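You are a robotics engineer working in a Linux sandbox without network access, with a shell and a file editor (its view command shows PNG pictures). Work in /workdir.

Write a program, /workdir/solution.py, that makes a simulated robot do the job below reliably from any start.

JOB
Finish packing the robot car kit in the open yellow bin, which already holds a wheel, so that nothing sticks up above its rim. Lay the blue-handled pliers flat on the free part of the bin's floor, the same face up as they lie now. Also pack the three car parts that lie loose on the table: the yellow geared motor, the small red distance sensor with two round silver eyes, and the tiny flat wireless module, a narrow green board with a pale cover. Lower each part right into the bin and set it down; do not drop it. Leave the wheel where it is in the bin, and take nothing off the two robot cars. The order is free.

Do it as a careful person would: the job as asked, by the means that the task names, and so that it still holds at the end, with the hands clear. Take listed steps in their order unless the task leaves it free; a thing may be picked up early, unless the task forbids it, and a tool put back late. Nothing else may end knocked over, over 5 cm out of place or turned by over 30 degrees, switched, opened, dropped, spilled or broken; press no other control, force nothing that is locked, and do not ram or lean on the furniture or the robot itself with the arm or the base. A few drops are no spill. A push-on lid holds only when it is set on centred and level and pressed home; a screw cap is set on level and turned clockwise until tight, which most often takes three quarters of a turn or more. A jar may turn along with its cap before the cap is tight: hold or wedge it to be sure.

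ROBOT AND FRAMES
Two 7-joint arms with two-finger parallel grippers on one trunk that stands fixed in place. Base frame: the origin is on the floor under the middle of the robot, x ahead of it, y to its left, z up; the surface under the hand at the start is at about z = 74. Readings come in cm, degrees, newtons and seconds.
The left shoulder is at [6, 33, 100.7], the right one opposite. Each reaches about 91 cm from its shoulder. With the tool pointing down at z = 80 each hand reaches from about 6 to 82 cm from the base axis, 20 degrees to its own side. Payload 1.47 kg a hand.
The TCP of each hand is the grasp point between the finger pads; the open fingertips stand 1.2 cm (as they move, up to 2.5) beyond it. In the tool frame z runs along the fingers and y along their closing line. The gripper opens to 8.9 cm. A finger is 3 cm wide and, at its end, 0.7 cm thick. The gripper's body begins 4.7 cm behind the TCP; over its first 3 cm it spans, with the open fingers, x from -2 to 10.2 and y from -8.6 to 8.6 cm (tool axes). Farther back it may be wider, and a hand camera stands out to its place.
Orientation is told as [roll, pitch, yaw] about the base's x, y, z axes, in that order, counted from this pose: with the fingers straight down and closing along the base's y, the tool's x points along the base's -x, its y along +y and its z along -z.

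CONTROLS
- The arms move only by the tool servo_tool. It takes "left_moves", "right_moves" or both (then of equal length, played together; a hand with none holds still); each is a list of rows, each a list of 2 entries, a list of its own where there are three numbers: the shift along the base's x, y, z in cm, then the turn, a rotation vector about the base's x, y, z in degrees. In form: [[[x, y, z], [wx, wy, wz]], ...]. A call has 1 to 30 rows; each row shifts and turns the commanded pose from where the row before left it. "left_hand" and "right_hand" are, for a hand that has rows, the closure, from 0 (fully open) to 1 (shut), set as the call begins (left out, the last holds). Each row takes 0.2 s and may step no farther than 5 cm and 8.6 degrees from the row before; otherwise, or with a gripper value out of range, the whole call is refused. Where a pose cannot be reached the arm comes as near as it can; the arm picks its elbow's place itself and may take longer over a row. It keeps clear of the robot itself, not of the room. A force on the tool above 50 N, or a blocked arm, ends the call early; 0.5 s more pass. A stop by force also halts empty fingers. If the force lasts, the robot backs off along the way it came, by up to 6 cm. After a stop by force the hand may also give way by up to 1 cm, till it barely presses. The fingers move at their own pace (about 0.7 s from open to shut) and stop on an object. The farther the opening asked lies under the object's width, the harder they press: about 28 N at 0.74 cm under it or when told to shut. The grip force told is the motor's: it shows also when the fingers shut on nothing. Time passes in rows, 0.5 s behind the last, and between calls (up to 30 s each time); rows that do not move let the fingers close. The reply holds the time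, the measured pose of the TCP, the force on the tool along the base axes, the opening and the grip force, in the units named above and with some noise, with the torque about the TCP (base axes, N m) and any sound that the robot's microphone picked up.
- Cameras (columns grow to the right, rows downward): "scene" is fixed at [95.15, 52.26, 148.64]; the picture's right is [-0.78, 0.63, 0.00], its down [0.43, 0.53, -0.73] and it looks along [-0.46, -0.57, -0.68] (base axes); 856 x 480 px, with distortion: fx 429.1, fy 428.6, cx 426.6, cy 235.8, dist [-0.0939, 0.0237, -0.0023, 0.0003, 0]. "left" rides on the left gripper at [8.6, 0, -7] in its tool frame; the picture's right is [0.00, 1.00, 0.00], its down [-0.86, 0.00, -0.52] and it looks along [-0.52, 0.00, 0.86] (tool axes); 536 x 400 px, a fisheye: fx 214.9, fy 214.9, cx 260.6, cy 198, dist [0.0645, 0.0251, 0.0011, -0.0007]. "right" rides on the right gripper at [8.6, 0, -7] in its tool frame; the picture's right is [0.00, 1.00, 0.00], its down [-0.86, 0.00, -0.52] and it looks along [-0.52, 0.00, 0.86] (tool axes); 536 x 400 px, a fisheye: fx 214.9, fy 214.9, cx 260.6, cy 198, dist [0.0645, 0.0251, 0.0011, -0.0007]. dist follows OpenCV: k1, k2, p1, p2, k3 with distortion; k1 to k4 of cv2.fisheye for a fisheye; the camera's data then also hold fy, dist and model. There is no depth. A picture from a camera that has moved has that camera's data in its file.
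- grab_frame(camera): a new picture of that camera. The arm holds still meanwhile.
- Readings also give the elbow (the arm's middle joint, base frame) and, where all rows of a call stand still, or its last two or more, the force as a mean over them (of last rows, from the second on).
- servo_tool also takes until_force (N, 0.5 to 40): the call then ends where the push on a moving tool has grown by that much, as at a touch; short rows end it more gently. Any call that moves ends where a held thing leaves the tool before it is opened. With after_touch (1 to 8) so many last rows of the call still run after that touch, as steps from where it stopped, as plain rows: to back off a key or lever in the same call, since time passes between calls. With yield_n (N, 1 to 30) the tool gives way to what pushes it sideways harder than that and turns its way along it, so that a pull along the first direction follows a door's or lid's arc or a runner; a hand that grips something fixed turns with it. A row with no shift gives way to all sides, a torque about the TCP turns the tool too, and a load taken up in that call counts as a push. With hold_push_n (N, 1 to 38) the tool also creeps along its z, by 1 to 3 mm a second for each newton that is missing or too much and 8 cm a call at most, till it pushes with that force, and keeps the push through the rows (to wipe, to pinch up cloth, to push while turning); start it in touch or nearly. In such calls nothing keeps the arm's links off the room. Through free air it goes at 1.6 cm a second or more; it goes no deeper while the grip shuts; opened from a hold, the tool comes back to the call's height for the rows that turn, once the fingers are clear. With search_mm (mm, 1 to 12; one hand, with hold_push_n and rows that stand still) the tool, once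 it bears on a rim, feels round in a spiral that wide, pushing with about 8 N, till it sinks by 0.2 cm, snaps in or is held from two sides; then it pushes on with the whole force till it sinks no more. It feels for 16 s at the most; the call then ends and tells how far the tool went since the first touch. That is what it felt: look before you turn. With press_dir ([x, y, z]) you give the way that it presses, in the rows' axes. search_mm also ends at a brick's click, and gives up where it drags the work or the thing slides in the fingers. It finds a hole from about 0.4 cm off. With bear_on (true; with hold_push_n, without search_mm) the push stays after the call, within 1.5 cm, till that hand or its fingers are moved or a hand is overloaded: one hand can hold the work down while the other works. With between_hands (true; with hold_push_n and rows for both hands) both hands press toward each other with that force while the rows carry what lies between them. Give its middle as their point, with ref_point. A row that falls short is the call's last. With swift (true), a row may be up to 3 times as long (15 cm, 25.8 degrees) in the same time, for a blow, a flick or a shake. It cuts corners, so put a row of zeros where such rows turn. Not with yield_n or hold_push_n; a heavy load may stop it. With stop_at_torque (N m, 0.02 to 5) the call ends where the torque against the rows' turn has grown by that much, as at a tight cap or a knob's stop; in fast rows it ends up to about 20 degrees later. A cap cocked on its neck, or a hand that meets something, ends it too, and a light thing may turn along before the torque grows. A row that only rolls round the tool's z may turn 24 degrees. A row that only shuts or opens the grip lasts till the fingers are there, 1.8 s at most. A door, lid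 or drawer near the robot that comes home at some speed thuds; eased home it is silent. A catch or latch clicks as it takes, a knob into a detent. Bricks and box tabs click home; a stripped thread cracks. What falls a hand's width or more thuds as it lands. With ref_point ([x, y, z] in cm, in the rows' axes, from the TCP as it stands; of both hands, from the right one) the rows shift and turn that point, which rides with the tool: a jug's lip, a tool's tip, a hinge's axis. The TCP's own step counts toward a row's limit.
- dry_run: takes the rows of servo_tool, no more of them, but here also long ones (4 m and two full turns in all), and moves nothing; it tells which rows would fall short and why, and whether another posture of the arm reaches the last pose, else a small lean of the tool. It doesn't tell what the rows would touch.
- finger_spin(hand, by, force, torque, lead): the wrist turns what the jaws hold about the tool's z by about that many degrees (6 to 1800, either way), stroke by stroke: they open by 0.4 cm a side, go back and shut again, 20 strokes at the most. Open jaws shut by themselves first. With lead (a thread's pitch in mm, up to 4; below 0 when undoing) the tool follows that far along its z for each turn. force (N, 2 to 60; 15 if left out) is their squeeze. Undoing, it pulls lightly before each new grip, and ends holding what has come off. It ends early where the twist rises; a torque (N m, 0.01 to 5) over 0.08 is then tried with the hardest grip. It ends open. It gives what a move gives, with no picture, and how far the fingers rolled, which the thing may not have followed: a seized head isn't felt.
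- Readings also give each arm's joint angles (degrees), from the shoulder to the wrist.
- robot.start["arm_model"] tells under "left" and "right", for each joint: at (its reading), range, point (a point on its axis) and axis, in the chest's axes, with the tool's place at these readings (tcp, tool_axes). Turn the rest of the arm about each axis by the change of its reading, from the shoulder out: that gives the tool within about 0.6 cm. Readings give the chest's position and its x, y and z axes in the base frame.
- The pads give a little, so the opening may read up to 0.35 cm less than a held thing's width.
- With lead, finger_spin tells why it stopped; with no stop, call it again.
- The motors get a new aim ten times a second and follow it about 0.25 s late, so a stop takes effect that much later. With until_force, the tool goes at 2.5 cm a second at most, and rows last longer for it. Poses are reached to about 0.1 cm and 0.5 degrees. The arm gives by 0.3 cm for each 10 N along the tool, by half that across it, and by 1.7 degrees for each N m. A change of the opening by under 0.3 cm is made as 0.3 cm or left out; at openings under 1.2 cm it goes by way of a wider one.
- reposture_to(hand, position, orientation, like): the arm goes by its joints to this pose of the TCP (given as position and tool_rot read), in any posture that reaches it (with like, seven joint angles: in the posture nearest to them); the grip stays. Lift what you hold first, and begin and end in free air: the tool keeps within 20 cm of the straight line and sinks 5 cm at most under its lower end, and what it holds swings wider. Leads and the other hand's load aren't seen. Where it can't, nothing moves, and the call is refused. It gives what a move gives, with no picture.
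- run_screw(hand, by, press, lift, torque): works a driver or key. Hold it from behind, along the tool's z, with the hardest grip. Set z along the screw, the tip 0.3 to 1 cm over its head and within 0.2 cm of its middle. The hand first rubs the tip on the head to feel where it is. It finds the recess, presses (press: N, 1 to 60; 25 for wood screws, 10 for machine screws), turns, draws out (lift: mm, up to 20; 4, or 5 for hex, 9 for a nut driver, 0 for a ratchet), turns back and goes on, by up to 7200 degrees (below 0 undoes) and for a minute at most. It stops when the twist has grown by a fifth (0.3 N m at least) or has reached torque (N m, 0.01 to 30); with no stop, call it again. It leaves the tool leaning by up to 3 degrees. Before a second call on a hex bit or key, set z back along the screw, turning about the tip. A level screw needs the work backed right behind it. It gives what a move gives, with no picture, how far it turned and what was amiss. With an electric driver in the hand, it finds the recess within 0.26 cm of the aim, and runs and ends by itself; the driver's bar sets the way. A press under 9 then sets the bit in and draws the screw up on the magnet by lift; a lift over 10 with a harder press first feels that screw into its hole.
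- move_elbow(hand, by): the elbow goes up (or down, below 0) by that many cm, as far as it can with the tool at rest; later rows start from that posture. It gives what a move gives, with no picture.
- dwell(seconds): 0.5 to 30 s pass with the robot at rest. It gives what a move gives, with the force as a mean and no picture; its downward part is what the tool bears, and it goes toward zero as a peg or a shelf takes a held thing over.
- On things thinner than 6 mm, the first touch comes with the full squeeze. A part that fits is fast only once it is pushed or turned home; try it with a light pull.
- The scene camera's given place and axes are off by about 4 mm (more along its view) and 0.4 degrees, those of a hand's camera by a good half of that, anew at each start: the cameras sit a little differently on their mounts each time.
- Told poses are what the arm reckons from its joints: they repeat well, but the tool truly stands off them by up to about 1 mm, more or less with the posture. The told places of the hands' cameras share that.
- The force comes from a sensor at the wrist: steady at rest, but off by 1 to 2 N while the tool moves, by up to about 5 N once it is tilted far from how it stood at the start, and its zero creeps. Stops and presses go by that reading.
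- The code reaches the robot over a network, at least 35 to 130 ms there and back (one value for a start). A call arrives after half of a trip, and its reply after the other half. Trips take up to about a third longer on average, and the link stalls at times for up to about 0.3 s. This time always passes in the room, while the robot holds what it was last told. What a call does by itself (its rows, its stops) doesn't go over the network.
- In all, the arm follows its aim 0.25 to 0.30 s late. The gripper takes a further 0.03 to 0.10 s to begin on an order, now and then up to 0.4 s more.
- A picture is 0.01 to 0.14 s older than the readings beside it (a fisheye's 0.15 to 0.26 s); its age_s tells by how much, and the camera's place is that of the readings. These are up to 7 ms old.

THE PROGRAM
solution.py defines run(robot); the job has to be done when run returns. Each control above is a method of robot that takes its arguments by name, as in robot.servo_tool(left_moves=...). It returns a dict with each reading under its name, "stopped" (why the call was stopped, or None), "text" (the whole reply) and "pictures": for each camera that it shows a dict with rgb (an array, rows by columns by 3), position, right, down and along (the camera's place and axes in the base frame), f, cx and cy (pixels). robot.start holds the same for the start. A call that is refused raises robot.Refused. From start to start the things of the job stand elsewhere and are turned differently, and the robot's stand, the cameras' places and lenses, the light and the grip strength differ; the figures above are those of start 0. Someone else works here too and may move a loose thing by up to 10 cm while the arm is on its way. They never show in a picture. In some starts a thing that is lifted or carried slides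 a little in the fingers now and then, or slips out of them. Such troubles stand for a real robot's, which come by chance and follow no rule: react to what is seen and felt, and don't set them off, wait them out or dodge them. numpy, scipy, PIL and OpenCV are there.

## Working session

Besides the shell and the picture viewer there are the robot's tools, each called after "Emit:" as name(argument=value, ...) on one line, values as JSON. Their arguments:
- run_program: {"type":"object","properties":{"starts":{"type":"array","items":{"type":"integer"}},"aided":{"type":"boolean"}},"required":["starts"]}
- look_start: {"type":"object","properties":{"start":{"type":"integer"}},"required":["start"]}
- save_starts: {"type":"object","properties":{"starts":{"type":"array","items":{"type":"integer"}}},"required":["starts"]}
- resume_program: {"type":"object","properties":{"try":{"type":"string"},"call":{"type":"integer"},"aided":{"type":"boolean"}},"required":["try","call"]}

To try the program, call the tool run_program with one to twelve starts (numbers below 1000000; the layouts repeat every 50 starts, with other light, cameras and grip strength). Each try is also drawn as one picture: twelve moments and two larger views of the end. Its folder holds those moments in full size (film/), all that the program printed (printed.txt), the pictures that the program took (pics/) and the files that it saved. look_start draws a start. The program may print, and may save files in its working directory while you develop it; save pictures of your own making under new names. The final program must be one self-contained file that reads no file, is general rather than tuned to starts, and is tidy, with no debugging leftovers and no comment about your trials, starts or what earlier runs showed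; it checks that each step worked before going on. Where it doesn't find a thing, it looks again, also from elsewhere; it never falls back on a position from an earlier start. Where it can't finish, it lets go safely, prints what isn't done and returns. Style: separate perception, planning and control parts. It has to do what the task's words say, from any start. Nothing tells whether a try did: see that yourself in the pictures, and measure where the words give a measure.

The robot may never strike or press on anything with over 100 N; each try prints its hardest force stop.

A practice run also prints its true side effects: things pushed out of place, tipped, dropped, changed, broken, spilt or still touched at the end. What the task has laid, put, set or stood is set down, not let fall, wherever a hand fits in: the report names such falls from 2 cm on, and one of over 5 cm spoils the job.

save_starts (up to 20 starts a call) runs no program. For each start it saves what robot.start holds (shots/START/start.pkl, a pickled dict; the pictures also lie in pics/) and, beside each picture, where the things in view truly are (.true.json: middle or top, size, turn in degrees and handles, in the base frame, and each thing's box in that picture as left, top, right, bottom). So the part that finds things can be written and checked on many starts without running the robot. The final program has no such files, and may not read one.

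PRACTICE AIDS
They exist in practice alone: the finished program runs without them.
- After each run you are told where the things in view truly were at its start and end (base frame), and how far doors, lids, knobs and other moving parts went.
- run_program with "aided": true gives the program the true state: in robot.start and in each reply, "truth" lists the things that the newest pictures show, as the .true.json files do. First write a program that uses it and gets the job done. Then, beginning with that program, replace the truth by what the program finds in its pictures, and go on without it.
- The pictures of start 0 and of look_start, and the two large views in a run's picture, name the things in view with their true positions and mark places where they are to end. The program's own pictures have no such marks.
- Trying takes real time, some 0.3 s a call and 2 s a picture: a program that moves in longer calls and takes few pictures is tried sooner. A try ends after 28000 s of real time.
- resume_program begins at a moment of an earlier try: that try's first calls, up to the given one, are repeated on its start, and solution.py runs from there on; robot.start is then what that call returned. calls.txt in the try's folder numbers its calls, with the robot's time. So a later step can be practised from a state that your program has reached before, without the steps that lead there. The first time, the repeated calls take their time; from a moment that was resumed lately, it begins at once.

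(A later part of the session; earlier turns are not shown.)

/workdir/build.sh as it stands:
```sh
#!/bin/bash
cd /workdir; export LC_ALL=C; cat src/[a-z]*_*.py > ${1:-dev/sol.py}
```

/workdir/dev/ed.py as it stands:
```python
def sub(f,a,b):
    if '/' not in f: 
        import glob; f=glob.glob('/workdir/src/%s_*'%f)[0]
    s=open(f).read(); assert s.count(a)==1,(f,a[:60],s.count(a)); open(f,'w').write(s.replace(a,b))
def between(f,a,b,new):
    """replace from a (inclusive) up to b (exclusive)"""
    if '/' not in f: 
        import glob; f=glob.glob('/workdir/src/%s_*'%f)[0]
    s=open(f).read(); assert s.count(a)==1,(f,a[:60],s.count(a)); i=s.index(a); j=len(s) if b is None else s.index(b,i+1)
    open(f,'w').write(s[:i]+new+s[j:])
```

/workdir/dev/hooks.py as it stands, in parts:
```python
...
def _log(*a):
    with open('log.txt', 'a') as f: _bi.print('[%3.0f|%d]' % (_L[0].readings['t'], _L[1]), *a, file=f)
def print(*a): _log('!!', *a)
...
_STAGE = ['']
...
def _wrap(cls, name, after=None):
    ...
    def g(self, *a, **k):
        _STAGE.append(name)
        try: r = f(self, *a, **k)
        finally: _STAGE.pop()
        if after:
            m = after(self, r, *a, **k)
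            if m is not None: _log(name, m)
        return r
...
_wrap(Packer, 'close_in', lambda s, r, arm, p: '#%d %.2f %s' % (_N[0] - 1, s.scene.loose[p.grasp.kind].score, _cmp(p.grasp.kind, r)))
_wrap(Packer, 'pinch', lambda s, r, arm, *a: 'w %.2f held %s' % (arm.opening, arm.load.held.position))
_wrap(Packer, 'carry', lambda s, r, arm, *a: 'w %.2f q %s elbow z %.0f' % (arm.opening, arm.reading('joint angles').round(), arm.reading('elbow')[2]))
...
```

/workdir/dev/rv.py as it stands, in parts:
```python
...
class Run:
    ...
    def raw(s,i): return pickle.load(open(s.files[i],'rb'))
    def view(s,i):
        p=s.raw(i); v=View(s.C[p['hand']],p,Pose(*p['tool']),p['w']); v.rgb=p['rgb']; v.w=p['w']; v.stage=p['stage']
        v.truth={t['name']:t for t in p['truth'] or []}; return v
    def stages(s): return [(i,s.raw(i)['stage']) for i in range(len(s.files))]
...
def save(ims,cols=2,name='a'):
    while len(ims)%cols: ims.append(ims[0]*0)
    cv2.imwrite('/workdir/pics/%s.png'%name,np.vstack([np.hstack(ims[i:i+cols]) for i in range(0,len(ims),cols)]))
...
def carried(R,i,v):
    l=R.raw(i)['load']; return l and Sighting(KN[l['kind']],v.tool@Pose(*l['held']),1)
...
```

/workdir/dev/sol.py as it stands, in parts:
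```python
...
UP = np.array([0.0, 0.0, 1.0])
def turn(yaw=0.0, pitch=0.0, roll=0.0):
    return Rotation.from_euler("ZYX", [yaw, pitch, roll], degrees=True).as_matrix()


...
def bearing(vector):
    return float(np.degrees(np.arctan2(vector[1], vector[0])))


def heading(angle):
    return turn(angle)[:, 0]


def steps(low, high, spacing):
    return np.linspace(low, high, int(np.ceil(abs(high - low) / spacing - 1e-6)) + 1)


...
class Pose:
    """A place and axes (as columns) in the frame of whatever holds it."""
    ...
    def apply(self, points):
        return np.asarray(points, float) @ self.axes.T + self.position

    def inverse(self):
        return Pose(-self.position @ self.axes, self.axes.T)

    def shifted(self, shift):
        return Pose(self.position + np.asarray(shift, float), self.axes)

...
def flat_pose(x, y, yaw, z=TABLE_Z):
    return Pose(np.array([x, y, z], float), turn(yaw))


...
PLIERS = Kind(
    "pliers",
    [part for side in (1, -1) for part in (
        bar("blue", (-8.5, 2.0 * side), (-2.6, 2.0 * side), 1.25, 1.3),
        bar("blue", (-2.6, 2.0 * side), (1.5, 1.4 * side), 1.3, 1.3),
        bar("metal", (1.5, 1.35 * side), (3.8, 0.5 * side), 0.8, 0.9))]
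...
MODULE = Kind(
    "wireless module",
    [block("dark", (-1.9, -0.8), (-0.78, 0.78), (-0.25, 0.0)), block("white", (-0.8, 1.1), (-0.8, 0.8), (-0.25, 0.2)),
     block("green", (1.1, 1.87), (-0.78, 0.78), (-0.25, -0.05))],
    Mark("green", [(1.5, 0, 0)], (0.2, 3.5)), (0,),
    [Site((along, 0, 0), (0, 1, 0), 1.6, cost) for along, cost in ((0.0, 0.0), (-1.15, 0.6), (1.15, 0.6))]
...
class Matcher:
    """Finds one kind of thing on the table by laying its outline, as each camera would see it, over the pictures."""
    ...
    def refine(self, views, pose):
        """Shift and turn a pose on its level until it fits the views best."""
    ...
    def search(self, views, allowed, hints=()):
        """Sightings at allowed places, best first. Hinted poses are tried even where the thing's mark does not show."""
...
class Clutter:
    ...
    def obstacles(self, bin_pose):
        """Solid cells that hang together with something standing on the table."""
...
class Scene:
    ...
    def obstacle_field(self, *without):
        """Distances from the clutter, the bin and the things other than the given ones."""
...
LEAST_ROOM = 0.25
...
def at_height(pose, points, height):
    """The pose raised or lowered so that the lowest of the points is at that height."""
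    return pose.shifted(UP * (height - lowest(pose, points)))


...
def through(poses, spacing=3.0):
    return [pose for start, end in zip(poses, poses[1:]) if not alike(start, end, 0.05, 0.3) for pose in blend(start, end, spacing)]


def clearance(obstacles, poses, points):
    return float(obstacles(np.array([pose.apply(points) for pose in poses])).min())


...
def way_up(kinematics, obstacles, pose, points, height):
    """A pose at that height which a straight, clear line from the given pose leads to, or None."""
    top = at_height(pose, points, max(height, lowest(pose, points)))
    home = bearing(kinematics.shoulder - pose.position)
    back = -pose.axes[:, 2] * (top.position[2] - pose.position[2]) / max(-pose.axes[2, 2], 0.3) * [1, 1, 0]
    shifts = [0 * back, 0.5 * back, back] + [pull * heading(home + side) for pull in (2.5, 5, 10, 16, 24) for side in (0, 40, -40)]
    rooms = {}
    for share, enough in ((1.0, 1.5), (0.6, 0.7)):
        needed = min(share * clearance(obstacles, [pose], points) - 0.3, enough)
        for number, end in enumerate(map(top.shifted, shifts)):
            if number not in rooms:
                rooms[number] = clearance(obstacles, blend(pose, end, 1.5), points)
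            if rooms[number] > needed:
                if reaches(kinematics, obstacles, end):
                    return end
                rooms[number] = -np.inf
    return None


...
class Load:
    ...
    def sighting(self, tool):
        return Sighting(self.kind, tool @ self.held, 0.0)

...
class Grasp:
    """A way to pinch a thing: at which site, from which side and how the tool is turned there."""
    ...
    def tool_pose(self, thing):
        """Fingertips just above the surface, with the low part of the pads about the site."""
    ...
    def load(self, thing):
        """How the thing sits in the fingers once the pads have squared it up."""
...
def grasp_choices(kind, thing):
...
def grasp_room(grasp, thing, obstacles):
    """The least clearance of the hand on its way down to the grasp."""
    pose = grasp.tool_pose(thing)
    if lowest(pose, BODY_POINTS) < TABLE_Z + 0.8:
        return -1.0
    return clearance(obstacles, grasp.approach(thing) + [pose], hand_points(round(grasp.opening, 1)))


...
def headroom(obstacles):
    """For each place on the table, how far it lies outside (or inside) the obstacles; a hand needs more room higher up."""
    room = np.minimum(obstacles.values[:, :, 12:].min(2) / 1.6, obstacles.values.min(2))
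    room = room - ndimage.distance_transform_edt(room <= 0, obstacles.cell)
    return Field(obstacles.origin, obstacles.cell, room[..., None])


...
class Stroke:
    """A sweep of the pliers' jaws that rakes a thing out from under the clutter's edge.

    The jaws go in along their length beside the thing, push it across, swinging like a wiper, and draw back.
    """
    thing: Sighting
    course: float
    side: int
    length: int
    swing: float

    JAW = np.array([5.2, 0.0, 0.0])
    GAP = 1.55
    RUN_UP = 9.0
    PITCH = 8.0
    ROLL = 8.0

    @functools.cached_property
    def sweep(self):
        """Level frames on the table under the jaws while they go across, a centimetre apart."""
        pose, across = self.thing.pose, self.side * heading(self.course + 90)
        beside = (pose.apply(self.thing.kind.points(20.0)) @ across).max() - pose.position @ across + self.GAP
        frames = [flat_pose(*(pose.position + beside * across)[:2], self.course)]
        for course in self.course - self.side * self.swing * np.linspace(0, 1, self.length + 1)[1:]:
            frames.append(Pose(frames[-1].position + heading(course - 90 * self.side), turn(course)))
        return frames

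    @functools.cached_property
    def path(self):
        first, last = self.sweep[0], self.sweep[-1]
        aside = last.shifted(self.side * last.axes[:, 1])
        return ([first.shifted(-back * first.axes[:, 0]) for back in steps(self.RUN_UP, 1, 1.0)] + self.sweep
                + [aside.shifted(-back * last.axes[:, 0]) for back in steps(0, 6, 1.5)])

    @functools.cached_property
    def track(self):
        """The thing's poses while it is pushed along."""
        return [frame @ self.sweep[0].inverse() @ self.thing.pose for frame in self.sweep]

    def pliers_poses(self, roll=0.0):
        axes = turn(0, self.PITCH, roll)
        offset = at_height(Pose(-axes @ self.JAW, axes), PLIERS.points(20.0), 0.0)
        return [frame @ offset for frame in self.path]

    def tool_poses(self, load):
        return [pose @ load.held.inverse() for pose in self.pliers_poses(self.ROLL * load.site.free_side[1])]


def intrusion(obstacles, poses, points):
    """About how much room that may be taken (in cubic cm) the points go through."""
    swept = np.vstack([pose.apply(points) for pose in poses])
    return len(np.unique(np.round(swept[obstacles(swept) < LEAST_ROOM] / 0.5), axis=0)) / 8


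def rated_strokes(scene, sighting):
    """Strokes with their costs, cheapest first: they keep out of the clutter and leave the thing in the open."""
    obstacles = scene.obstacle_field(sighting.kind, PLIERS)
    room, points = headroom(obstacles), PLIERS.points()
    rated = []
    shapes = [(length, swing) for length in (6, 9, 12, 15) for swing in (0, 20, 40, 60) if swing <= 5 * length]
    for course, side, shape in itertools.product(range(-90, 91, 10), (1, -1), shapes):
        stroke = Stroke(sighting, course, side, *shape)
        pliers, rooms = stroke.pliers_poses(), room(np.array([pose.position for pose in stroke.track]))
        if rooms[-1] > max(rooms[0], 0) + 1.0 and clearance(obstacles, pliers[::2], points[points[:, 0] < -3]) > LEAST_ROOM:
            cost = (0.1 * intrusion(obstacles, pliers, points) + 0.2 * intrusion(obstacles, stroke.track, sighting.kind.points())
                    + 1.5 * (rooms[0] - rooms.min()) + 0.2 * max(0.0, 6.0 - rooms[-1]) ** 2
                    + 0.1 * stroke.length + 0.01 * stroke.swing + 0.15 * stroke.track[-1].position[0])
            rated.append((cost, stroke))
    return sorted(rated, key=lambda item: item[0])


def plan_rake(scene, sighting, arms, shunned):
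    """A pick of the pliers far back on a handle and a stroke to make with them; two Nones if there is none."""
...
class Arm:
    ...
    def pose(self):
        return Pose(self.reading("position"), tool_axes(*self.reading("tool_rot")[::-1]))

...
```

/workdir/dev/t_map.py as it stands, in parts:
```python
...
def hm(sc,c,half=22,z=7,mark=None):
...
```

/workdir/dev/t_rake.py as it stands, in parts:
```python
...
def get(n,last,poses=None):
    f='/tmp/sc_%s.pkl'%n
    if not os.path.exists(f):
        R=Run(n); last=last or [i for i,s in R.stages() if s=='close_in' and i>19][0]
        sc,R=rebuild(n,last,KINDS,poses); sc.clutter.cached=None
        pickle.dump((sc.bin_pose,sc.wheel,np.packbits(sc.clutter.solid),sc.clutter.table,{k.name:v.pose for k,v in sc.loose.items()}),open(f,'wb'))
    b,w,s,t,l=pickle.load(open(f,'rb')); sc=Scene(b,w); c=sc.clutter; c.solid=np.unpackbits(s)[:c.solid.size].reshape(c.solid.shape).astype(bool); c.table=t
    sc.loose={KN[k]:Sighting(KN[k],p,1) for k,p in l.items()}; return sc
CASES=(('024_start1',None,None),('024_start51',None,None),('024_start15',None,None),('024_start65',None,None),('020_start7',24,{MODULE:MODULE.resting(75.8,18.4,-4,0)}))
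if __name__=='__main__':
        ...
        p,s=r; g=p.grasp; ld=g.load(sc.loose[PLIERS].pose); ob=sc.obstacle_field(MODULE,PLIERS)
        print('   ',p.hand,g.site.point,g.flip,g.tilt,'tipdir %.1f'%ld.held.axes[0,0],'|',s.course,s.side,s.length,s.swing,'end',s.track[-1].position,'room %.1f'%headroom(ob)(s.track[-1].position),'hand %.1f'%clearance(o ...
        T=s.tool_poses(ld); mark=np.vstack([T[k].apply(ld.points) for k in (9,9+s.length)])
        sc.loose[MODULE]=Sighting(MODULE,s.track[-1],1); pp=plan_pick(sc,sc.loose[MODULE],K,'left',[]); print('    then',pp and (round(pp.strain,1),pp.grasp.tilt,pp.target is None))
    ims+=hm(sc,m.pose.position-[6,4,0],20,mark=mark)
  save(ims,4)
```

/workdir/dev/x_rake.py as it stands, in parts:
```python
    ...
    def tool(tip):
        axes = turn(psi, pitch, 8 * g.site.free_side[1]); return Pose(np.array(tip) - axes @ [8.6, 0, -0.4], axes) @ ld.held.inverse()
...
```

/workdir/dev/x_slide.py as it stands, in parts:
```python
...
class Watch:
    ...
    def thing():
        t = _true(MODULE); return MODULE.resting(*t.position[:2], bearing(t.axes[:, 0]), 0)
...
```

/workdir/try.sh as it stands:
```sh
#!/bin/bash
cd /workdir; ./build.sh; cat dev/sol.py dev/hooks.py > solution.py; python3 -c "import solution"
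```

Emit:
run_program(starts=[115], aided=true)

```text
start 115: the program ran to its end; ended at 227 s after 112 calls; force stops 0; side effects: computer tipped; breadboard tipped; led red tipped; led yellow tipped; led green tipped; stand tipped; picture: runs/031_start115/film.png
truly, at the start (base frame, cm): pliers middle [52.2, 9.1, 74.8], turned -49.0 degrees; parts bin top [31.0, 15.0, 74.4], turned 0.0 degrees; wireless module middle [81.4, 11.9, 74.3], turned 153.0 degrees; parts bin middle [31.0, 15.0, 80.2], turned 0.0 degrees; geared motor middle [29.4, -20.4, 75.1], turned -42.0 degrees; distance sensor middle [62.3, -4.3, 74.9], turned 109.0 degrees; spare wheel middle [34.4, 20.5, 75.6], turned -90.0 degrees; empty tape core middle [48.5, -10.5, 74.9], turned -90.0 degrees; tester plunger middle [52.5, -17.3, 75.9], slid to -0.0 (shut 0.0, open 0.8); marker pen middle [48.0, 31.0, 74.9], turned -70.0 degrees; insulating tape middle [54.0, -4.0, 74.9], turned -90.0 degrees; battery tester middle [52.5, -21.5, 75.3], turned -90.0 degrees; rechargeable battery middle [50.5, -34.6, 75.1], turned 0.0 degrees; jumper wire middle [77.1, -7.5, 86.1]; cross screwdriver middle [47.5, 48.0, 75.5], turned -78.0 degrees
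truly, at the end (base frame, cm): pliers middle [58.0, 8.9, 74.8], turned -51.0 degrees; parts bin top [31.0, 15.0, 74.4], turned 0.0 degrees; wireless module middle [81.4, 11.9, 74.3], turned 153.0 degrees; parts bin middle [31.0, 15.0, 80.2], turned 0.0 degrees; geared motor middle [29.4, -20.4, 75.1], turned -42.0 degrees; distance sensor middle [62.3, -4.3, 74.9], turned 109.0 degrees; insulating tape middle [54.0, -4.0, 74.9], turned -90.0 degrees; marker pen middle [48.0, 31.0, 74.9], turned -70.0 degrees; empty tape core middle [48.5, -10.5, 74.9], turned -90.0 degrees; jumper wire middle [74.8, -4.7, 81.4]; jumper wire middle [74.4, -5.8, 81.5]; tester plunger middle [52.5, -17.3, 75.9], slid to -0.0 (shut 0.0, open 0.8); jumper wire middle [76.4, -5.5, 83.7]; jumper wire middle [73.4, -10.1, 80.9]; caster fork middle [77.8, -3.8, 77.2], turned to 108.4 degrees (shut 0.0, open 360.0); parked car battery clip middle [74.5, -9.1, 80.0], turned -60.0 degrees
truly, parts that move: tester plunger slides from 0 (shut) to 8 (open) mm: -0 at the start, -0 to -0 on the way, -0 at the end; test wheel turns from 0 (shut) to 360 (open) degrees: -0 at the start, -0 to -0 on the way, -0 at the end; voltage dial turns from 0 (shut) to 270 (open) degrees: 0 at the start, 0 to 0 on the way, 0 at the end; supply switch turns from -12 (shut) to 12 (open) degrees: -12 at the start, -12 to -12 on the way, -12 at the end; station switch turns from -12 (shut) to 12 (open) degrees: -12 at the start, -12 to -12 on the way, -12 at the end; temperature dial turns from 0 (shut) to 270 (open) degrees: 0 at the start, 0 to 0 on the way, 0 at the end; run button slides from 0 (shut) to 2 (open) mm: -0 at the start, -0 to -0 on the way, -0 at the end; caster fork turns from 0 (shut) to 360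 (open) degrees: 0 at the start, 0 to 108.4 on the way, 108.4 at the end
```

```bash
cd /workdir; tail -n +4 runs/031_start115/log.txt | cut -c1-215
```

```text
[165|83] close_in #22 0.92 err [-0.05 -0.04  0.  ] -0 tilt 1/0
[167|84]     servo_tool  1 [46.39, 13.4, 83.7] [0.2, 29.9, 136.9] F [0.3, 0.1, -0.3] T [-0.02, 0.02, -0.03] 2.57 0.0  [([52.2, 9.1, 74.8], 1)] 
[170|85]     servo_tool 5.0 15 [48.98, 10.95, 77.56] [0.1, 29.9, 136.9] F [0.1, 0.1, -0.5] T [-0.02, -0.02, -0.01] 2.57 0.0  [([52.2, 9.1, 74.8], 1)] 
[173|86]     servo_tool 2.5 20 [48.94, 10.93, 76.9] [0.1, 29.9, 136.9] F [0.2, 0.4, 0.3] T [-0.03, 0.04, -0.03] 2.57 0.1 stopped in row 10 (left hand): the force on the tool changed [([52.2, 9.1, 74.8], 1)] 
[174|87]     servo_tool  1 [48.93, 10.95, 77.0] [0.1, 29.9, 136.9] F [0.4, 0.3, -0.5] T [-0.05, 0.02, -0.04] 2.57 0.1  [([52.2, 9.1, 74.8], 1)] 
[175|88]     servo_tool  2 [48.93, 10.94, 76.99] [0.1, 29.9, 136.3] F [-0.7, -1.0, -0.3] T [0.06, -0.07, -0.01] 1.39 27.8  [([52.2, 9.1, 74.8], 1)] 
[177|89]     servo_tool  6 [48.85, 11.01, 82.41] [0.0, 30.2, 136.4] F [0.1, -0.1, -2.1] T [0.02, 0.07, 0.0] 1.39 28.1  [([52.1, 9.2, 80.2], 1)] 
[177|89] pinch w 1.39 held [ 2.12 -1.62  3.74]
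[177|90] !! RAKE tilt 22 course 0 side 1 len 15 swing 60 to [71.   1.5]
[183|91]     servo_tool  19 [64.25, 13.02, 80.76] [-9.0, 22.6, -179.1] F [-0.1, -0.3, -0.6] T [0.04, -0.2, -0.01] 1.39 27.8  [([67.4, 14.5, 79.1], 12)] 
[183|91] carry w 1.39 q [ 30.  31.  -8. 109. -30.  27.  51.] elbow z 123
[184|92]     dwell  0 [64.23, 13.04, 80.75] [-9.0, 22.6, -179.1] F [0.2, -0.2, -0.7] T [0.05, -0.19, 0.0] 1.39 28.2  [([67.4, 14.5, 79.1], 12)] 
[184|93]   held #23 w 1.39 err [ 0.04 -0.   -0.71] 2 tilt 12/11
[184|93] measure_load err [-0.06  0.15 -0.71] 2 tilt 12/11
[185|94]     servo_tool  1 [64.07, 12.76, 79.51] [-9.4, 22.0, -179.5] F [-1.1, -2.1, -1.0] T [0.12, 0.02, 0.05] 1.39 27.6  [([67.2, 14.2, 77.8], 12)] 
[186|95]     servo_tool  1 [64.44, 12.98, 79.89] [-9.2, 22.3, -179.0] F [1.4, -2.1, -0.6] T [-0.06, -0.19, -0.3] 1.39 28.3  [([67.6, 14.5, 78.2], 12)] 
[188|96]     servo_tool 4.0 16 [64.41, 13.07, 79.3] [-9.0, 22.2, -178.8] F [0.3, 0.0, -2.0] T [-0.03, 0.05, 0.01] 1.39 27.7 stopped in row 6 (left hand): the force on the tool changed  [([67.5, 14.5, 77.7], 14)] 
[189|97]     dwell  0 [64.4, 13.02, 79.38] [-9.1, 22.4, -178.7] F [0.1, -0.1, -2.3] T [-0.03, 0.04, 0.0] 1.39 27.8  [([67.5, 14.5, 77.8], 14)] 
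[196|98]     servo_tool 6.0 30 [72.88, 12.5, 79.51] [-9.3, 22.0, 176.9] F [0.0, -0.1, -2.4] T [-0.02, 0.01, 0.01] 1.39 28.1  [([76.1, 13.7, 78.0], 14)] 
[202|99]     servo_tool 6.0 30 [68.15, 9.43, 79.54] [-9.4, 22.2, 120.9] F [0.1, -0.6, -2.7] T [0.07, 0.05, 0.02] 1.39 27.8  [([71.0, 7.5, 78.0], 14)] 
[206|100]     servo_tool 6.0 17 [65.46, 14.74, 79.57] [-9.4, 22.2, 120.9] F [0.7, 0.6, -2.1] T [-0.06, 0.13, -0.05] 1.39 27.9  [([68.3, 12.8, 78.0], 14)] 
[208|101]     servo_tool  1 [65.43, 14.81, 81.53] [-9.4, 22.2, 120.9] F [0.2, 0.0, -2.5] T [0.0, 0.07, 0.0] 1.39 28.0  [([68.3, 12.9, 80.0], 14)] 
[208|102] !! car moved 28.6/9.0
[209|103]     dwell  0 [65.43, 14.78, 81.53] [-9.4, 22.2, 120.9] F [-0.1, 0.2, -2.2] T [-0.02, 0.03, 0.0] 1.39 28.3  [([68.3, 12.8, 80.0], 14)] 
[209|104]   held #24 w 1.39 err [ 0.08  0.13 -0.84] 3 tilt 14/11
[214|105]     servo_tool  7 [65.4, 14.72, 104.24] [-9.4, 22.2, 120.8] F [0.2, 0.2, -2.2] T [-0.01, 0.08, -0.02] 1.39 28.2  [([68.2, 12.8, 102.7], 14)] 
[216|106]     reposture_to  0 [54.09, 10.83, 103.02] [-11.5, 30.3, 130.2] F [0.2, 0.2, -2.5] T [-0.02, 0.08, -0.02] 1.39 28.1  [([57.4, 9.3, 102.0], 22)] 
[219|107]     servo_tool  14 [54.18, 10.63, 81.25] [-11.3, 30.7, 130.3] F [-0.2, 0.1, -2.1] T [-0.01, 0.04, -0.01] 1.39 27.9  [([57.5, 9.1, 80.2], 22)] 
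[219|107] carry w 1.39 q [ 12.  18.  18. 140.  26. -11. -46.] elbow z 127
[221|108]     servo_tool 5.0 6 [54.23, 10.79, 78.29] [-11.3, 30.7, 130.4] F [0.6, -0.1, -1.9] T [0.03, 0.15, -0.01] 1.39 27.8  [([57.7, 9.2, 76.9], 16)] 
[223|109]     servo_tool 3.0 30 [54.21, 10.87, 78.18] [-11.2, 30.6, 130.4] F [0.4, 0.0, -2.8] T [-0.03, 0.05, -0.02] 1.39 28.0 stopped in row 5 (left hand): the force on the tool changed  [([57.7, 9.3, 76.7], 14)] 
[224|110]     dwell  0 [54.24, 10.83, 78.23] [-11.2, 30.6, 130.4] F [0.2, -0.2, -2.6] T [0.01, 0.05, 0.01] 1.39 27.6  [([57.7, 9.3, 76.7], 14)] 
[224|110] lower True early 1.12 at [23.12 -4.14  3.11] [130.  30. -11.] F [ 0.2 -0.2 -2.6] w 1.39
[225|111]     servo_tool  2 [54.22, 10.84, 78.23] [-11.4, 30.2, 130.3] F [0.3, 0.2, -0.3] T [-0.03, 0.01, -0.02] 3.4 0.1  [([58.0, 8.9, 74.8], 1)] 
[227|112]     servo_tool  4 [50.87, 12.53, 84.69] [-11.5, 30.2, 130.3] F [0.3, -0.2, -0.6] T [0.0, -0.01, 0.0] 3.4 0.2  [([58.0, 8.9, 74.8], 1)] 
[227|112] put_on_table 
[227|112] let_go 
```

```bash
cd /workdir/dev; python - <<'E'
from rv import *
import os
M=Matcher(PLIERS)
for d in sorted(glob.glob('/workdir/runs/02[689]*')+glob.glob('/workdir/runs/030_start1[01][57]')):
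    R=Run(os.path.basename(d))
    for i,s in R.stages():
        if s=='measure_load':
            v=R.view(i); c=carried(R,i,v); f=M.refine([v],c.pose); site=v.tool.apply(Pose(*R.raw(i)['load']['held']).apply(R.raw(i)['load']['site']))
            o=[]
            for a in (-16,-8,0,8,16):
                r=Rotation.from_rotvec(v.tool.axes[:,1]*a,degrees=True).as_matrix(); p=Pose(site+r@(c.pose.position-site),r@c.pose.axes); o.append(M.refine([v],p).score)
            print(os.path.basename(d),i,'%.2f'%f.score,np.array(o))
E
```

```text
026_start1 24 0.78 [0.74 0.76 0.78 0.7  0.55]
026_start15 22 0.75 [0.64 0.72 0.75 0.61 0.53]
026_start15 61 0.74 [0.77 0.78 0.74 0.69 0.72]
026_start15 99 0.87 [0.83 0.85 0.87 0.78 0.62]
026_start7 48 0.88 [0.84 0.86 0.88 0.8  0.72]
028_start51 24 0.94 [0.91 0.94 0.94 0.91 0.87]
028_start57 46 0.90 [0.87 0.89 0.9  0.83 0.71]
028_start65 22 0.94 [0.9  0.93 0.94 0.92 0.89]
029_start101 24 0.90 [0.9  0.92 0.9  0.89 0.87]
030_start107 47 0.91 [0.86 0.89 0.91 0.84 0.72]
030_start115 23 0.86 [0.85 0.86 0.86 0.87 0.86]
```

```bash
cd /workdir; python - <<'E'
import sys,re; sys.path.insert(0,'dev')
from ed import *
between('g','''    swing: float

    JAW''','''def intrusion(''','''    swing: float
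    run_up: float = 0.0
    run_out: float = 0.0

    JAW = np.array([5.2, 0.0, 0.0])
    GAP = 1.55
    PITCH = 8.0
    ROLL = 8.0

    @functools.cached_property
    def sweep(self):
        """Level frames on the table under the jaws while they go across, a centimetre apart."""
        pose, across = self.thing.pose, self.side * heading(self.course + 90)
        beside = (pose.apply(self.thing.kind.points(20.0)) @ across).max() - pose.position @ across + self.GAP
        frames = [flat_pose(*(pose.position + beside * across)[:2], self.course)]
        for course in self.course - self.side * self.swing * np.linspace(0, 1, self.length + 1)[1:]:
            frames.append(Pose(frames[-1].position + heading(course - 90 * self.side), turn(course)))
        return frames

    @functools.cached_property
    def track(self):
        """The thing's poses while it is pushed along."""
        return [frame @ self.sweep[0].inverse() @ self.thing.pose for frame in self.sweep]

    def pliers_poses(self, roll=0.0):
        first, last = self.sweep[0], self.sweep[-1]
        aside = last.shifted(self.side * last.axes[:, 1])
        frames = ([first.shifted(-back * first.axes[:, 0]) for back in steps(self.run_up, 0, 1.0)[:-1]] + self.sweep
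                  + [aside.shifted(-back * last.axes[:, 0]) for back in steps(0, self.run_out, 1.5)])
        axes = turn(0, self.PITCH, roll)
        offset = at_height(Pose(-axes @ self.JAW, axes), PLIERS.points(20.0), 0.0)
        return [frame @ offset for frame in frames]

    def tool_poses(self, load):
        return [pose @ load.held.inverse() for pose in self.pliers_poses(self.ROLL * load.site.free_side[1])]


def way_out(room, pliers):
    """How far the pliers have to draw back along their length until nothing is over or near them, or None."""
    points, along = pliers.apply(PLIERS.points(1.0)), heading(bearing(pliers.axes[:, 0]))
    return next((back for back in range(7, 20) if room(points - back * along).min() > 1.3), None)


''')
between('g','''        pliers, rooms = stroke.pliers_poses(), room(''','''    return sorted(rated''','''        rooms = room(np.array([pose.position for pose in stroke.track]))
        if rooms[-1] < max(rooms[0], 0) + 1.0:
            continue
        pliers = stroke.pliers_poses()
        stroke.run_up, stroke.run_out = way_out(room, pliers[0]), way_out(room, pliers[-1])
        if stroke.run_up is None or stroke.run_out is None:
            continue
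        pliers = stroke.pliers_poses()
        if clearance(obstacles, pliers[::2], points[points[:, 0] < -3]) > LEAST_ROOM:
            cost = (0.1 * intrusion(obstacles, pliers, points) + 0.2 * intrusion(obstacles, stroke.track, sighting.kind.points())
                    + 1.5 * (rooms[0] - rooms.min()) + 0.2 * max(0.0, 6.0 - rooms[-1]) ** 2
                    + 0.1 * stroke.length + 0.01 * stroke.swing + 0.15 * stroke.track[-1].position[0])
            rated.append((cost, stroke))
''')
s=open('dev/t_rake.py').read()
s=s.replace("('020_start7',24,","('030_start115',None,None),('029_start101',None,None),('020_start7',24,").replace("s.length,s.swing,'end'","s.length,s.swing,s.run_up,s.run_out,'intr %.0f'%intrusion(ob,s.pliers_poses(),PLIERS.points()),'end'").replace("(9,9+s.length)","(0,s.run_up,s.run_up+s.length)")
s=s.replace("ims+=hm(sc,m.pose.position-[6,4,0],20,mark=mark)","ims+=hm(sc,m.pose.position-[8,4,0],20,mark=mark)[:1]")
open('dev/t_rake.py','w').write(s)
E
./build.sh; cd dev; cat t_map.py; python t_rake.py | cut -c1-200
```

```text
from rv import *
def hm(sc,c,half=22,z=7,mark=None):
    cl=sc.clutter; ob=cl.obstacles(sc.bin_pose)
    i0,j0=np.round((c[:2]-cl.LOW[:2])/cl.CELL).astype(int); n=int(half/cl.CELL)
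    sub=np.pad(ob,((n,n),(n,n),(0,0)))[i0:i0+2*n,j0:j0+2*n]
    ims=[]
    for lo,hi in((0,2),(3,6),(7,11),(12,22)):
        k=sub[:,:,int(lo*2):int(hi*2)].mean(2)
        im=np.where(k>0,150-150*k,255).astype(np.uint8)[::-1,::-1]
        im=cv2.cvtColor(cv2.resize(im,(300,300),interpolation=cv2.INTER_NEAREST),cv2.COLOR_GRAY2BGR)
        s=300/(2*half)
        for kind,sg in sc.loose.items():
            for p in sg.pose.apply(kind.points(.4)):
                cv2.circle(im,(int(150-(p[1]-c[1])*s),int(150-(p[0]-c[0])*s)),0,(0,160,0),-1)
        cv2.circle(im,(150,150),2,(255,0,255),-1)
        if mark is not None:
            for p in mark:
                if lo<=p[2]-74<hi: cv2.circle(im,(int(150-(p[1]-c[1])*s),int(150-(p[0]-c[0])*s)),0,(0,0,255),-1)
        cv2.putText(im,'z %d-%d'%(lo,hi),(3,14),0,.5,(255,0,0),1); cv2.rectangle(im,(0,0),(299,299),(255,0,0)); ims.append(im)
    return ims
if __name__=='__main__':
    ims=[]
    for f,c in(('017_start1/scene146.gz',[79.6,14.2]),('017_start15/scene123.gz',[81.4,11.9]),('017_start7/scene136.gz',[75.8,18.4])):
        ims+=hm(load_scene(f)[0],np.array(c))
    save(ims,4)
024_start1 [79.9  14.4  74.25] 30 1.5s [(17.9, -10, 1, 15, 60), (18.2, 0, 1, 15, 60), (18.5, -10, 1, 12, 60), (18.9, -20, 1, 15, 60)]
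    left (-3.2, -1.92, 0) 1 30 tipdir 0.9 | 0 1 15 60 12 7 intr 39 end [70.25  3.44 74.25] room 3.1 hand 1.2 3.6s
    then (0.8, -20, False)
024_start51 [79.76 14.35 74.25] 31 1.4s [(17.4, -10, 1, 15, 60), (17.8, 0, 1, 15, 60), (17.9, -10, 1, 12, 60), (18.2, -20, 1, 15, 60)]
    left (-3.2, -1.92, 0) 1 30 tipdir 0.9 | -10 1 15 60 12 7 intr 46 end [68.18  5.38 74.25] room 4.4 hand 1.1 3.6s
    then (0.1, 0, False)
024_start15 [81.46 12.01 74.25] 9 1.3s [(18.8, -10, 1, 15, 60), (19.3, 0, 1, 15, 60), (20.1, 0, 1, 12, 60), (21.4, -10, 1, 15, 40)]
    left (-3.2, -1.92, 0) 1 30 tipdir 0.9 | 0 1 15 60 14 7 intr 40 end [70.92  1.56 74.25] room 2.5 hand 0.8 4.2s
    then (1.7, -20, False)
024_start65 [81.52 12.02 74.25] 10 1.5s [(18.9, -10, 1, 15, 60), (19.5, 0, 1, 15, 60), (20.3, 0, 1, 12, 60), (21.6, -10, 1, 15, 40)]
    left (-3.2, 1.92, 0) -1 -20 tipdir -0.9 | 10 -1 15 60 13 8 intr 43 end [69.23 20.39 74.25] room 3.1 hand 1.2 5.0s
    then (0.5, -10, False)
030_start115 [81.49 11.91 74.25] 9 1.4s [(19.4, -10, 1, 15, 60), (19.9, 0, 1, 15, 60), (20.9, 0, 1, 12, 60), (22.0, -10, 1, 15, 40)]
    left (-3.2, -1.92, 0) 1 30 tipdir 0.9 | 0 1 15 60 14 7 intr 47 end [70.97  1.45 74.25] room 2.5 hand 0.9 4.1s
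    then (1.7, -20, False)
029_start101 [79.55 14.38 74.25] 34 1.3s [(17.3, -10, 1, 15, 60), (17.7, 0, 1, 15, 60), (17.9, -10, 1, 12, 60), (18.3, -20, 1, 15, 60)]
    left (-3.2, -1.92, 0) 1 30 tipdir 0.9 | 0 1 15 60 12 7 intr 36 end [69.9   3.42 74.25] room 3.2 hand 1.5 3.8s
    then (0.7, -20, False)
020_start7 [75.8  18.4  74.25] 87 1.6s [(15.7, 40, -1, 15, 60), (15.8, 30, -1, 15, 60), (15.8, 20, -1, 15, 60), (16.0, 40, -1, 15, 40)]
    left (-3.2, 1.92, 0) 1 30 tipdir 0.9 | 40 -1 15 60 9 7 intr 42 end [61.01 19.62 74.25] room 6.2 hand 2.4 6.2s
    then (0.1, 10, False)
```

```bash
cd /workdir/dev; cat > t_rake2.py <<'E'
from t_rake import *
ims=[]
for n in ('030_start115','024_start65'):
    sc=get(n,None); m=sc.loose[MODULE]; ob=sc.obstacle_field(MODULE,PLIERS); room=headroom(ob)
    for a in ((20,-1,15,60),(30,-1,15,60),(10,-1,15,60)):
        s=Stroke(m,*a); P=s.pliers_poses(); pts=P[0].apply(PLIERS.points(1.0)); al=heading(bearing(P[0].axes[:,0]))
        print(a,way_out(room,P[0]),way_out(room,P[-1]),np.array([room(pts-b*al).min() for b in range(7,20,2)]))
    p,s=plan_rake(sc,m,K,[]); ld=p.grasp.load(sc.loose[PLIERS].pose); T=s.tool_poses(ld)
    ims+=hm(sc,m.pose.position-[10,2,0],20,mark=np.vstack([T[k].apply(ld.points) for k in (0,s.run_up,s.run_up+s.length)]))
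save(ims,4)
E
python t_rake2.py
```

```text
(20, -1, 15, 60) None None [-0.68 -0.67 -0.43  0.27 -1.56 -3.24 -3.4 ]
(30, -1, 15, 60) None None [-1.41 -1.39 -1.3  -1.31 -1.32 -2.34 -2.83]
(10, -1, 15, 60) 13 None [0.52 0.65 0.83 1.64 1.12 0.87 0.88]
(20, -1, 15, 60) None None [-0.65 -0.65 -0.28  0.41 -1.46 -3.26 -3.58]
(30, -1, 15, 60) None None [-1.41 -1.41 -1.1  -1.2  -1.31 -2.38 -2.96]
(10, -1, 15, 60) 13 8 [-0.02  0.35  0.88  1.64  1.22  1.04  1.04]
```

View /workdir/pics/a.png

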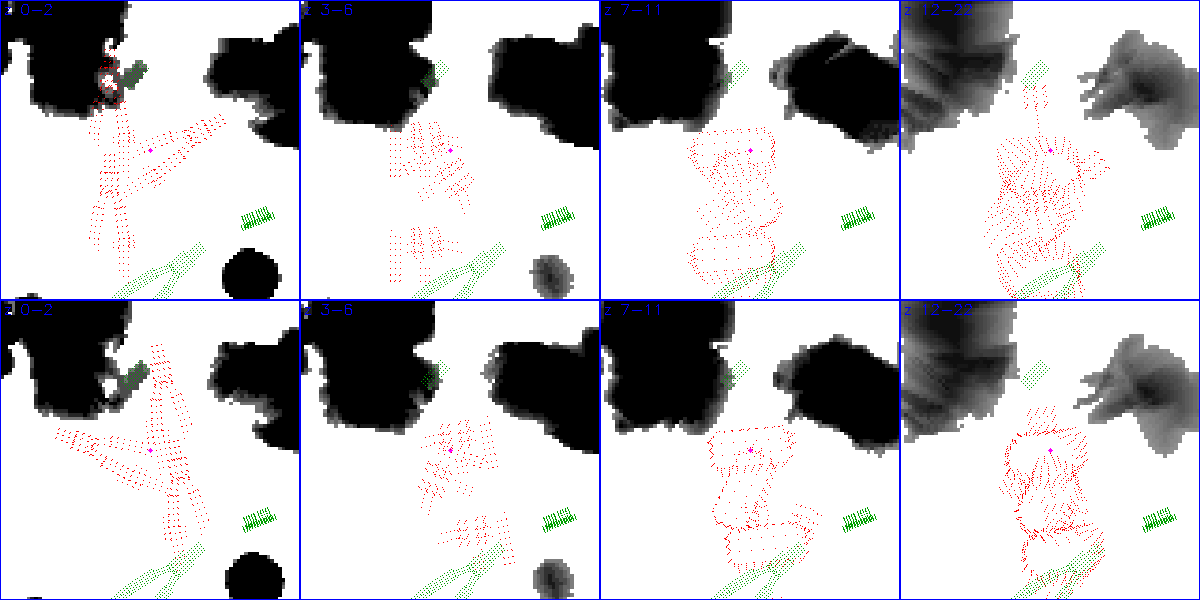

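```bash
cd /workdir; python - <<'E'
import sys,re; sys.path.insert(0,'dev')
from ed import *
between('g','''def way_out(room, pliers):''','''def intrusion(''','''def way_out(obstacles, pliers):
    """How far the pliers have to draw back along their length until their front half is free to rise, or None."""
    points, along = PLIERS.points(1.0), heading(bearing(pliers.axes[:, 0]))
    raised = np.vstack([pliers.apply(points[points[:, 0] > -3]) + UP * height for height in steps(0, 6, 1.5)])
    return next((back for back in range(6, 20) if obstacles(raised - back * along).min() > 1.5), None)


''')
sub('g','way_out(room, pliers[0]), way_out(room, pliers[-1])','way_out(obstacles, pliers[0]), way_out(obstacles, pliers[-1])')
sub('g','''        needed = min(share * clearance(obstacles, [pose], points) - 0.3, enough)
''','''        needed = np.clip(share * clearance(obstacles, [pose], points) - 0.3, 0.05, enough)
''')
sub('dev/hooks.py','''_wrap(Packer, 'pinch', lambda s, r, arm, *a: 'w %.2f held %s' % (arm.opening, arm.load.held.position))''','''def _pinch(s, r, arm, g, thing):
    ob = s.scene.obstacle_field(); c = clearance(ob, [arm.pose], arm.points)
    if c < 0.6: _log('!! tight lift %.2f intr %.1f' % (c, intrusion(ob, through([g.tool_pose(thing), arm.pose], 0.5), arm.points)))
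    return 'w %.2f held %s' % (arm.opening, arm.load.held.position)
_wrap(Packer, 'pinch', _pinch)
_wu = way_up
def way_up(k, ob, pose, points, h):
    r = _wu(k, ob, pose, points, h)
    if r is None and _STAGE[-1] not in ('plan', '', 'search'): _log('!! no way up in', _STAGE[-1], '%.2f' % clearance(ob, [pose], points))
    return r''')
E
./try.sh; cd dev; python t_rake.py | cut -c1-200
```

```text
024_start1 [79.9  14.4  74.25] 71 1.8s [(14.5, 50, -1, 15, 40), (14.7, 40, -1, 15, 60), (15.8, 50, -1, 15, 20), (16.2, 40, -1, 15, 40)]
    left (-3.2, -1.92, 0) 1 30 tipdir 0.9 | 0 1 15 60 12 6 intr 39 end [70.25  3.44 74.25] room 3.1 hand 1.2 6.9s
    then (0.8, -20, False)
024_start51 [79.76 14.35 74.25] 69 1.5s [(14.3, 50, -1, 15, 40), (14.5, 40, -1, 15, 60), (15.5, 50, -1, 15, 20), (15.8, 40, -1, 15, 40)]
    left (-3.2, 1.92, 0) -1 -20 tipdir -0.9 | 30 -1 15 60 7 6 intr 28 end [65.52 18.32 74.25] room 5.2 hand 0.9 4.6s
    then (0.9, 10, False)
024_start15 [81.46 12.01 74.25] 15 1.5s [(18.8, -10, 1, 15, 60), (19.1, 20, -1, 15, 60), (19.3, 0, 1, 15, 60), (20.1, 0, 1, 12, 60)]
    left (-3.2, 1.92, 0) 1 48 tipdir 0.7 | 20 -1 15 60 9 6 intr 30 end [67.85 18.07 74.25] room 3.7 hand 1.4 4.0s
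    then (0.2, -10, False)
024_start65 [81.52 12.02 74.25] 16 1.5s [(18.9, -10, 1, 15, 60), (19.2, 20, -1, 15, 60), (19.5, 0, 1, 15, 60), (20.3, -10, 1, 12, 60)]
    left (-3.2, 1.92, 0) 1 48 tipdir 0.7 | 20 -1 15 60 9 6 intr 30 end [67.92 18.08 74.25] room 3.6 hand 1.0 4.7s
    then (0.2, -10, False)
030_start115 [81.49 11.91 74.25] 15 1.6s [(19.4, -10, 1, 15, 60), (19.8, 20, -1, 15, 60), (19.9, 0, 1, 15, 60), (20.7, -10, 1, 12, 60)]
    left (-3.2, -1.92, 0) 1 30 tipdir 0.9 | 0 1 15 60 13 6 intr 47 end [70.97  1.45 74.25] room 2.5 hand 0.9 4.5s
    then (1.7, -20, False)
029_start101 [79.55 14.38 74.25] 54 1.7s [(16.2, 30, -1, 15, 60), (17.3, -10, 1, 15, 60), (17.7, 0, 1, 15, 60), (17.9, -10, 1, 12, 60)]
    left (-3.2, 1.92, 0) -1 -20 tipdir -0.9 | 30 -1 15 60 7 6 intr 28 end [65.31 18.34 74.25] room 5.1 hand 0.8 3.8s
    then (1.2, 10, False)
020_start7 [75.8  18.4  74.25] 148 2.1s [(15.7, 40, -1, 15, 60), (15.7, -10, 1, 12, 60), (15.8, 30, -1, 15, 60), (15.8, -10, 1, 15, 60)]
    left (-3.2, 1.92, 0) 1 30 tipdir 0.9 | 40 -1 15 60 8 6 intr 42 end [61.01 19.62 74.25] room 6.2 hand 2.4 10.9s
    then (0.1, 10, False)
```

```bash
cd /workdir; python - <<'E'
import glob,re,collections
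T=collections.defaultdict(list)
for f in sorted(glob.glob('/workdir/runs/0[123]*/log.txt')):
    cur=None
    for l in open(f):
        m=re.search(r'plan (\w+) \w+ site \[(.*?)\] flip (\S+) skew (\S+) tilt (\S+) lean (\S+)',l)
        if m: cur=m; continue
        if cur and cur[1]=='distan' and ('] pinch w' in l or 'in pinch' in l):
            w=cur[2].split()[-1]; key=(w,-int(cur[3])*int(cur[6])-17 if w=='1.6' else 0, abs(int(cur[4])))
            T[key].append(re.search(r'w ([\d.]+)',l)[1] if '] pinch w' in l else 'FAIL:'+f[14:-8]+' t'+cur[5]); cur=None
for k in sorted(T): print(k,len(T[k]),sorted(set(T[k])))
E
grep -A3 "plan distan" runs/030_start116/log.txt | grep "plan\|close_in" | cut -c1-150
```

```text
('1.6', -37, 0) 8 ['1.43', '1.47', '1.48', '1.58', 'FAIL:016_start16 t0', 'FAIL:030_start116 t0']
('1.6', -27, 0) 3 ['1.40', '1.44', '1.48']
('1.6', -17, 0) 61 ['1.34', '1.36', '1.39', '1.40', '1.41', '1.43', '1.44', '1.45', '1.52', '1.55', '1.56', '1.57']
('1.6', -7, 0) 2 ['1.39', '1.44']
('1.6', 3, 0) 3 ['1.41']
('4.5', 0, 0) 2 ['4.47', '4.52']
[ 42|38] plan distan left site [0.  0.  1.6] flip -1 skew 0 tilt 0 lean -20 play 1.0 strain 0.77 cost 1.49 lvl 0.4 -> [ 3.5 -4. ] [180.   5.   5.]
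[ 42|38] plan wirele right site [1.15 0.   1.6 ] flip -1 skew 0 tilt 10 lean 0 play 1.0 strain 0.68 cost 1.66 lvl 0.4 -> [ 3.25 -7.  ] [180.  10.  20.
[ 80|43] close_in #12 0.90 err [-0.02 -0.01 -0.05] -1 tilt 0/0
[398|164] plan distan left site [0.  0.  1.6] flip 1 skew 0 tilt 0 lean 20 play 1.0 strain 0.77 cost 1.85 lvl 0.4 -> [ 1.5  -7.25] [-120.    5.   15.]
[418|170] close_in #32 0.88 err [0.06 0.21 0.  ] 2 tilt 17/17
[468|206] plan distan left site [0.  0.  1.6] flip -1 skew 0 tilt 0 lean -20 play 1.0 strain 0.93 cost 1.97 lvl 0.4 -> [ 1.75 -6.5 ] [ 60.  -5. -15.]
[486|211] close_in #42 0.87 err [ 0.02 -0.07  0.  ] -3 tilt 17/17
[574|266] plan distan right site [0.  0.  1.6] flip 1 skew 0 tilt 30 lean 20 play 1.0 strain 1.58 cost 2.71 lvl 0.4 -> [ 1.   -6.75] [140.  30.  20.]
[594|272] close_in #58 0.89 err [0.12 0.12 0.  ] 0 tilt 17/17
```

```bash
cd /workdir; python - <<'E'
import sys,re; sys.path.insert(0,'dev')
from ed import *
between('g','''def grasp_choices(kind, thing):''','''def grasp_room(''','''def grasp_choices(kind, thing):
    """All ways to pinch a thing. Pads that meet it much aslant would squeeze it out."""
    for site in kind.sites:
        slant = np.degrees(np.arcsin(np.clip((thing.axes @ site.across)[2], -1, 1)))
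        lengthwise = site.width > 3
        skews = (0,) if kind is PLIERS else (0, -10, 10, -18, 18) if lengthwise else (0, -15, 15, -30, 30, -42, 42)
        tilts = (0, -10, 10, -20, 20, -30, 30, 40, 48, 55, 61)
        leans = (0,) if kind is MODULE or lengthwise else (0, -10, 10, -20, 20)
        plays = (0.55,) if kind is PLIERS else (1.0, 0.5)
        for flip, skew, tilt, lean, play in itertools.product((1, -1), skews, tilts, leans, plays):
            if abs(slant + flip * lean) < 28 and not (skew and lean):
                yield Grasp(kind, site, flip, skew, tilt, lean, play)


''')
E
./try.sh
```

```text
(no output)
```

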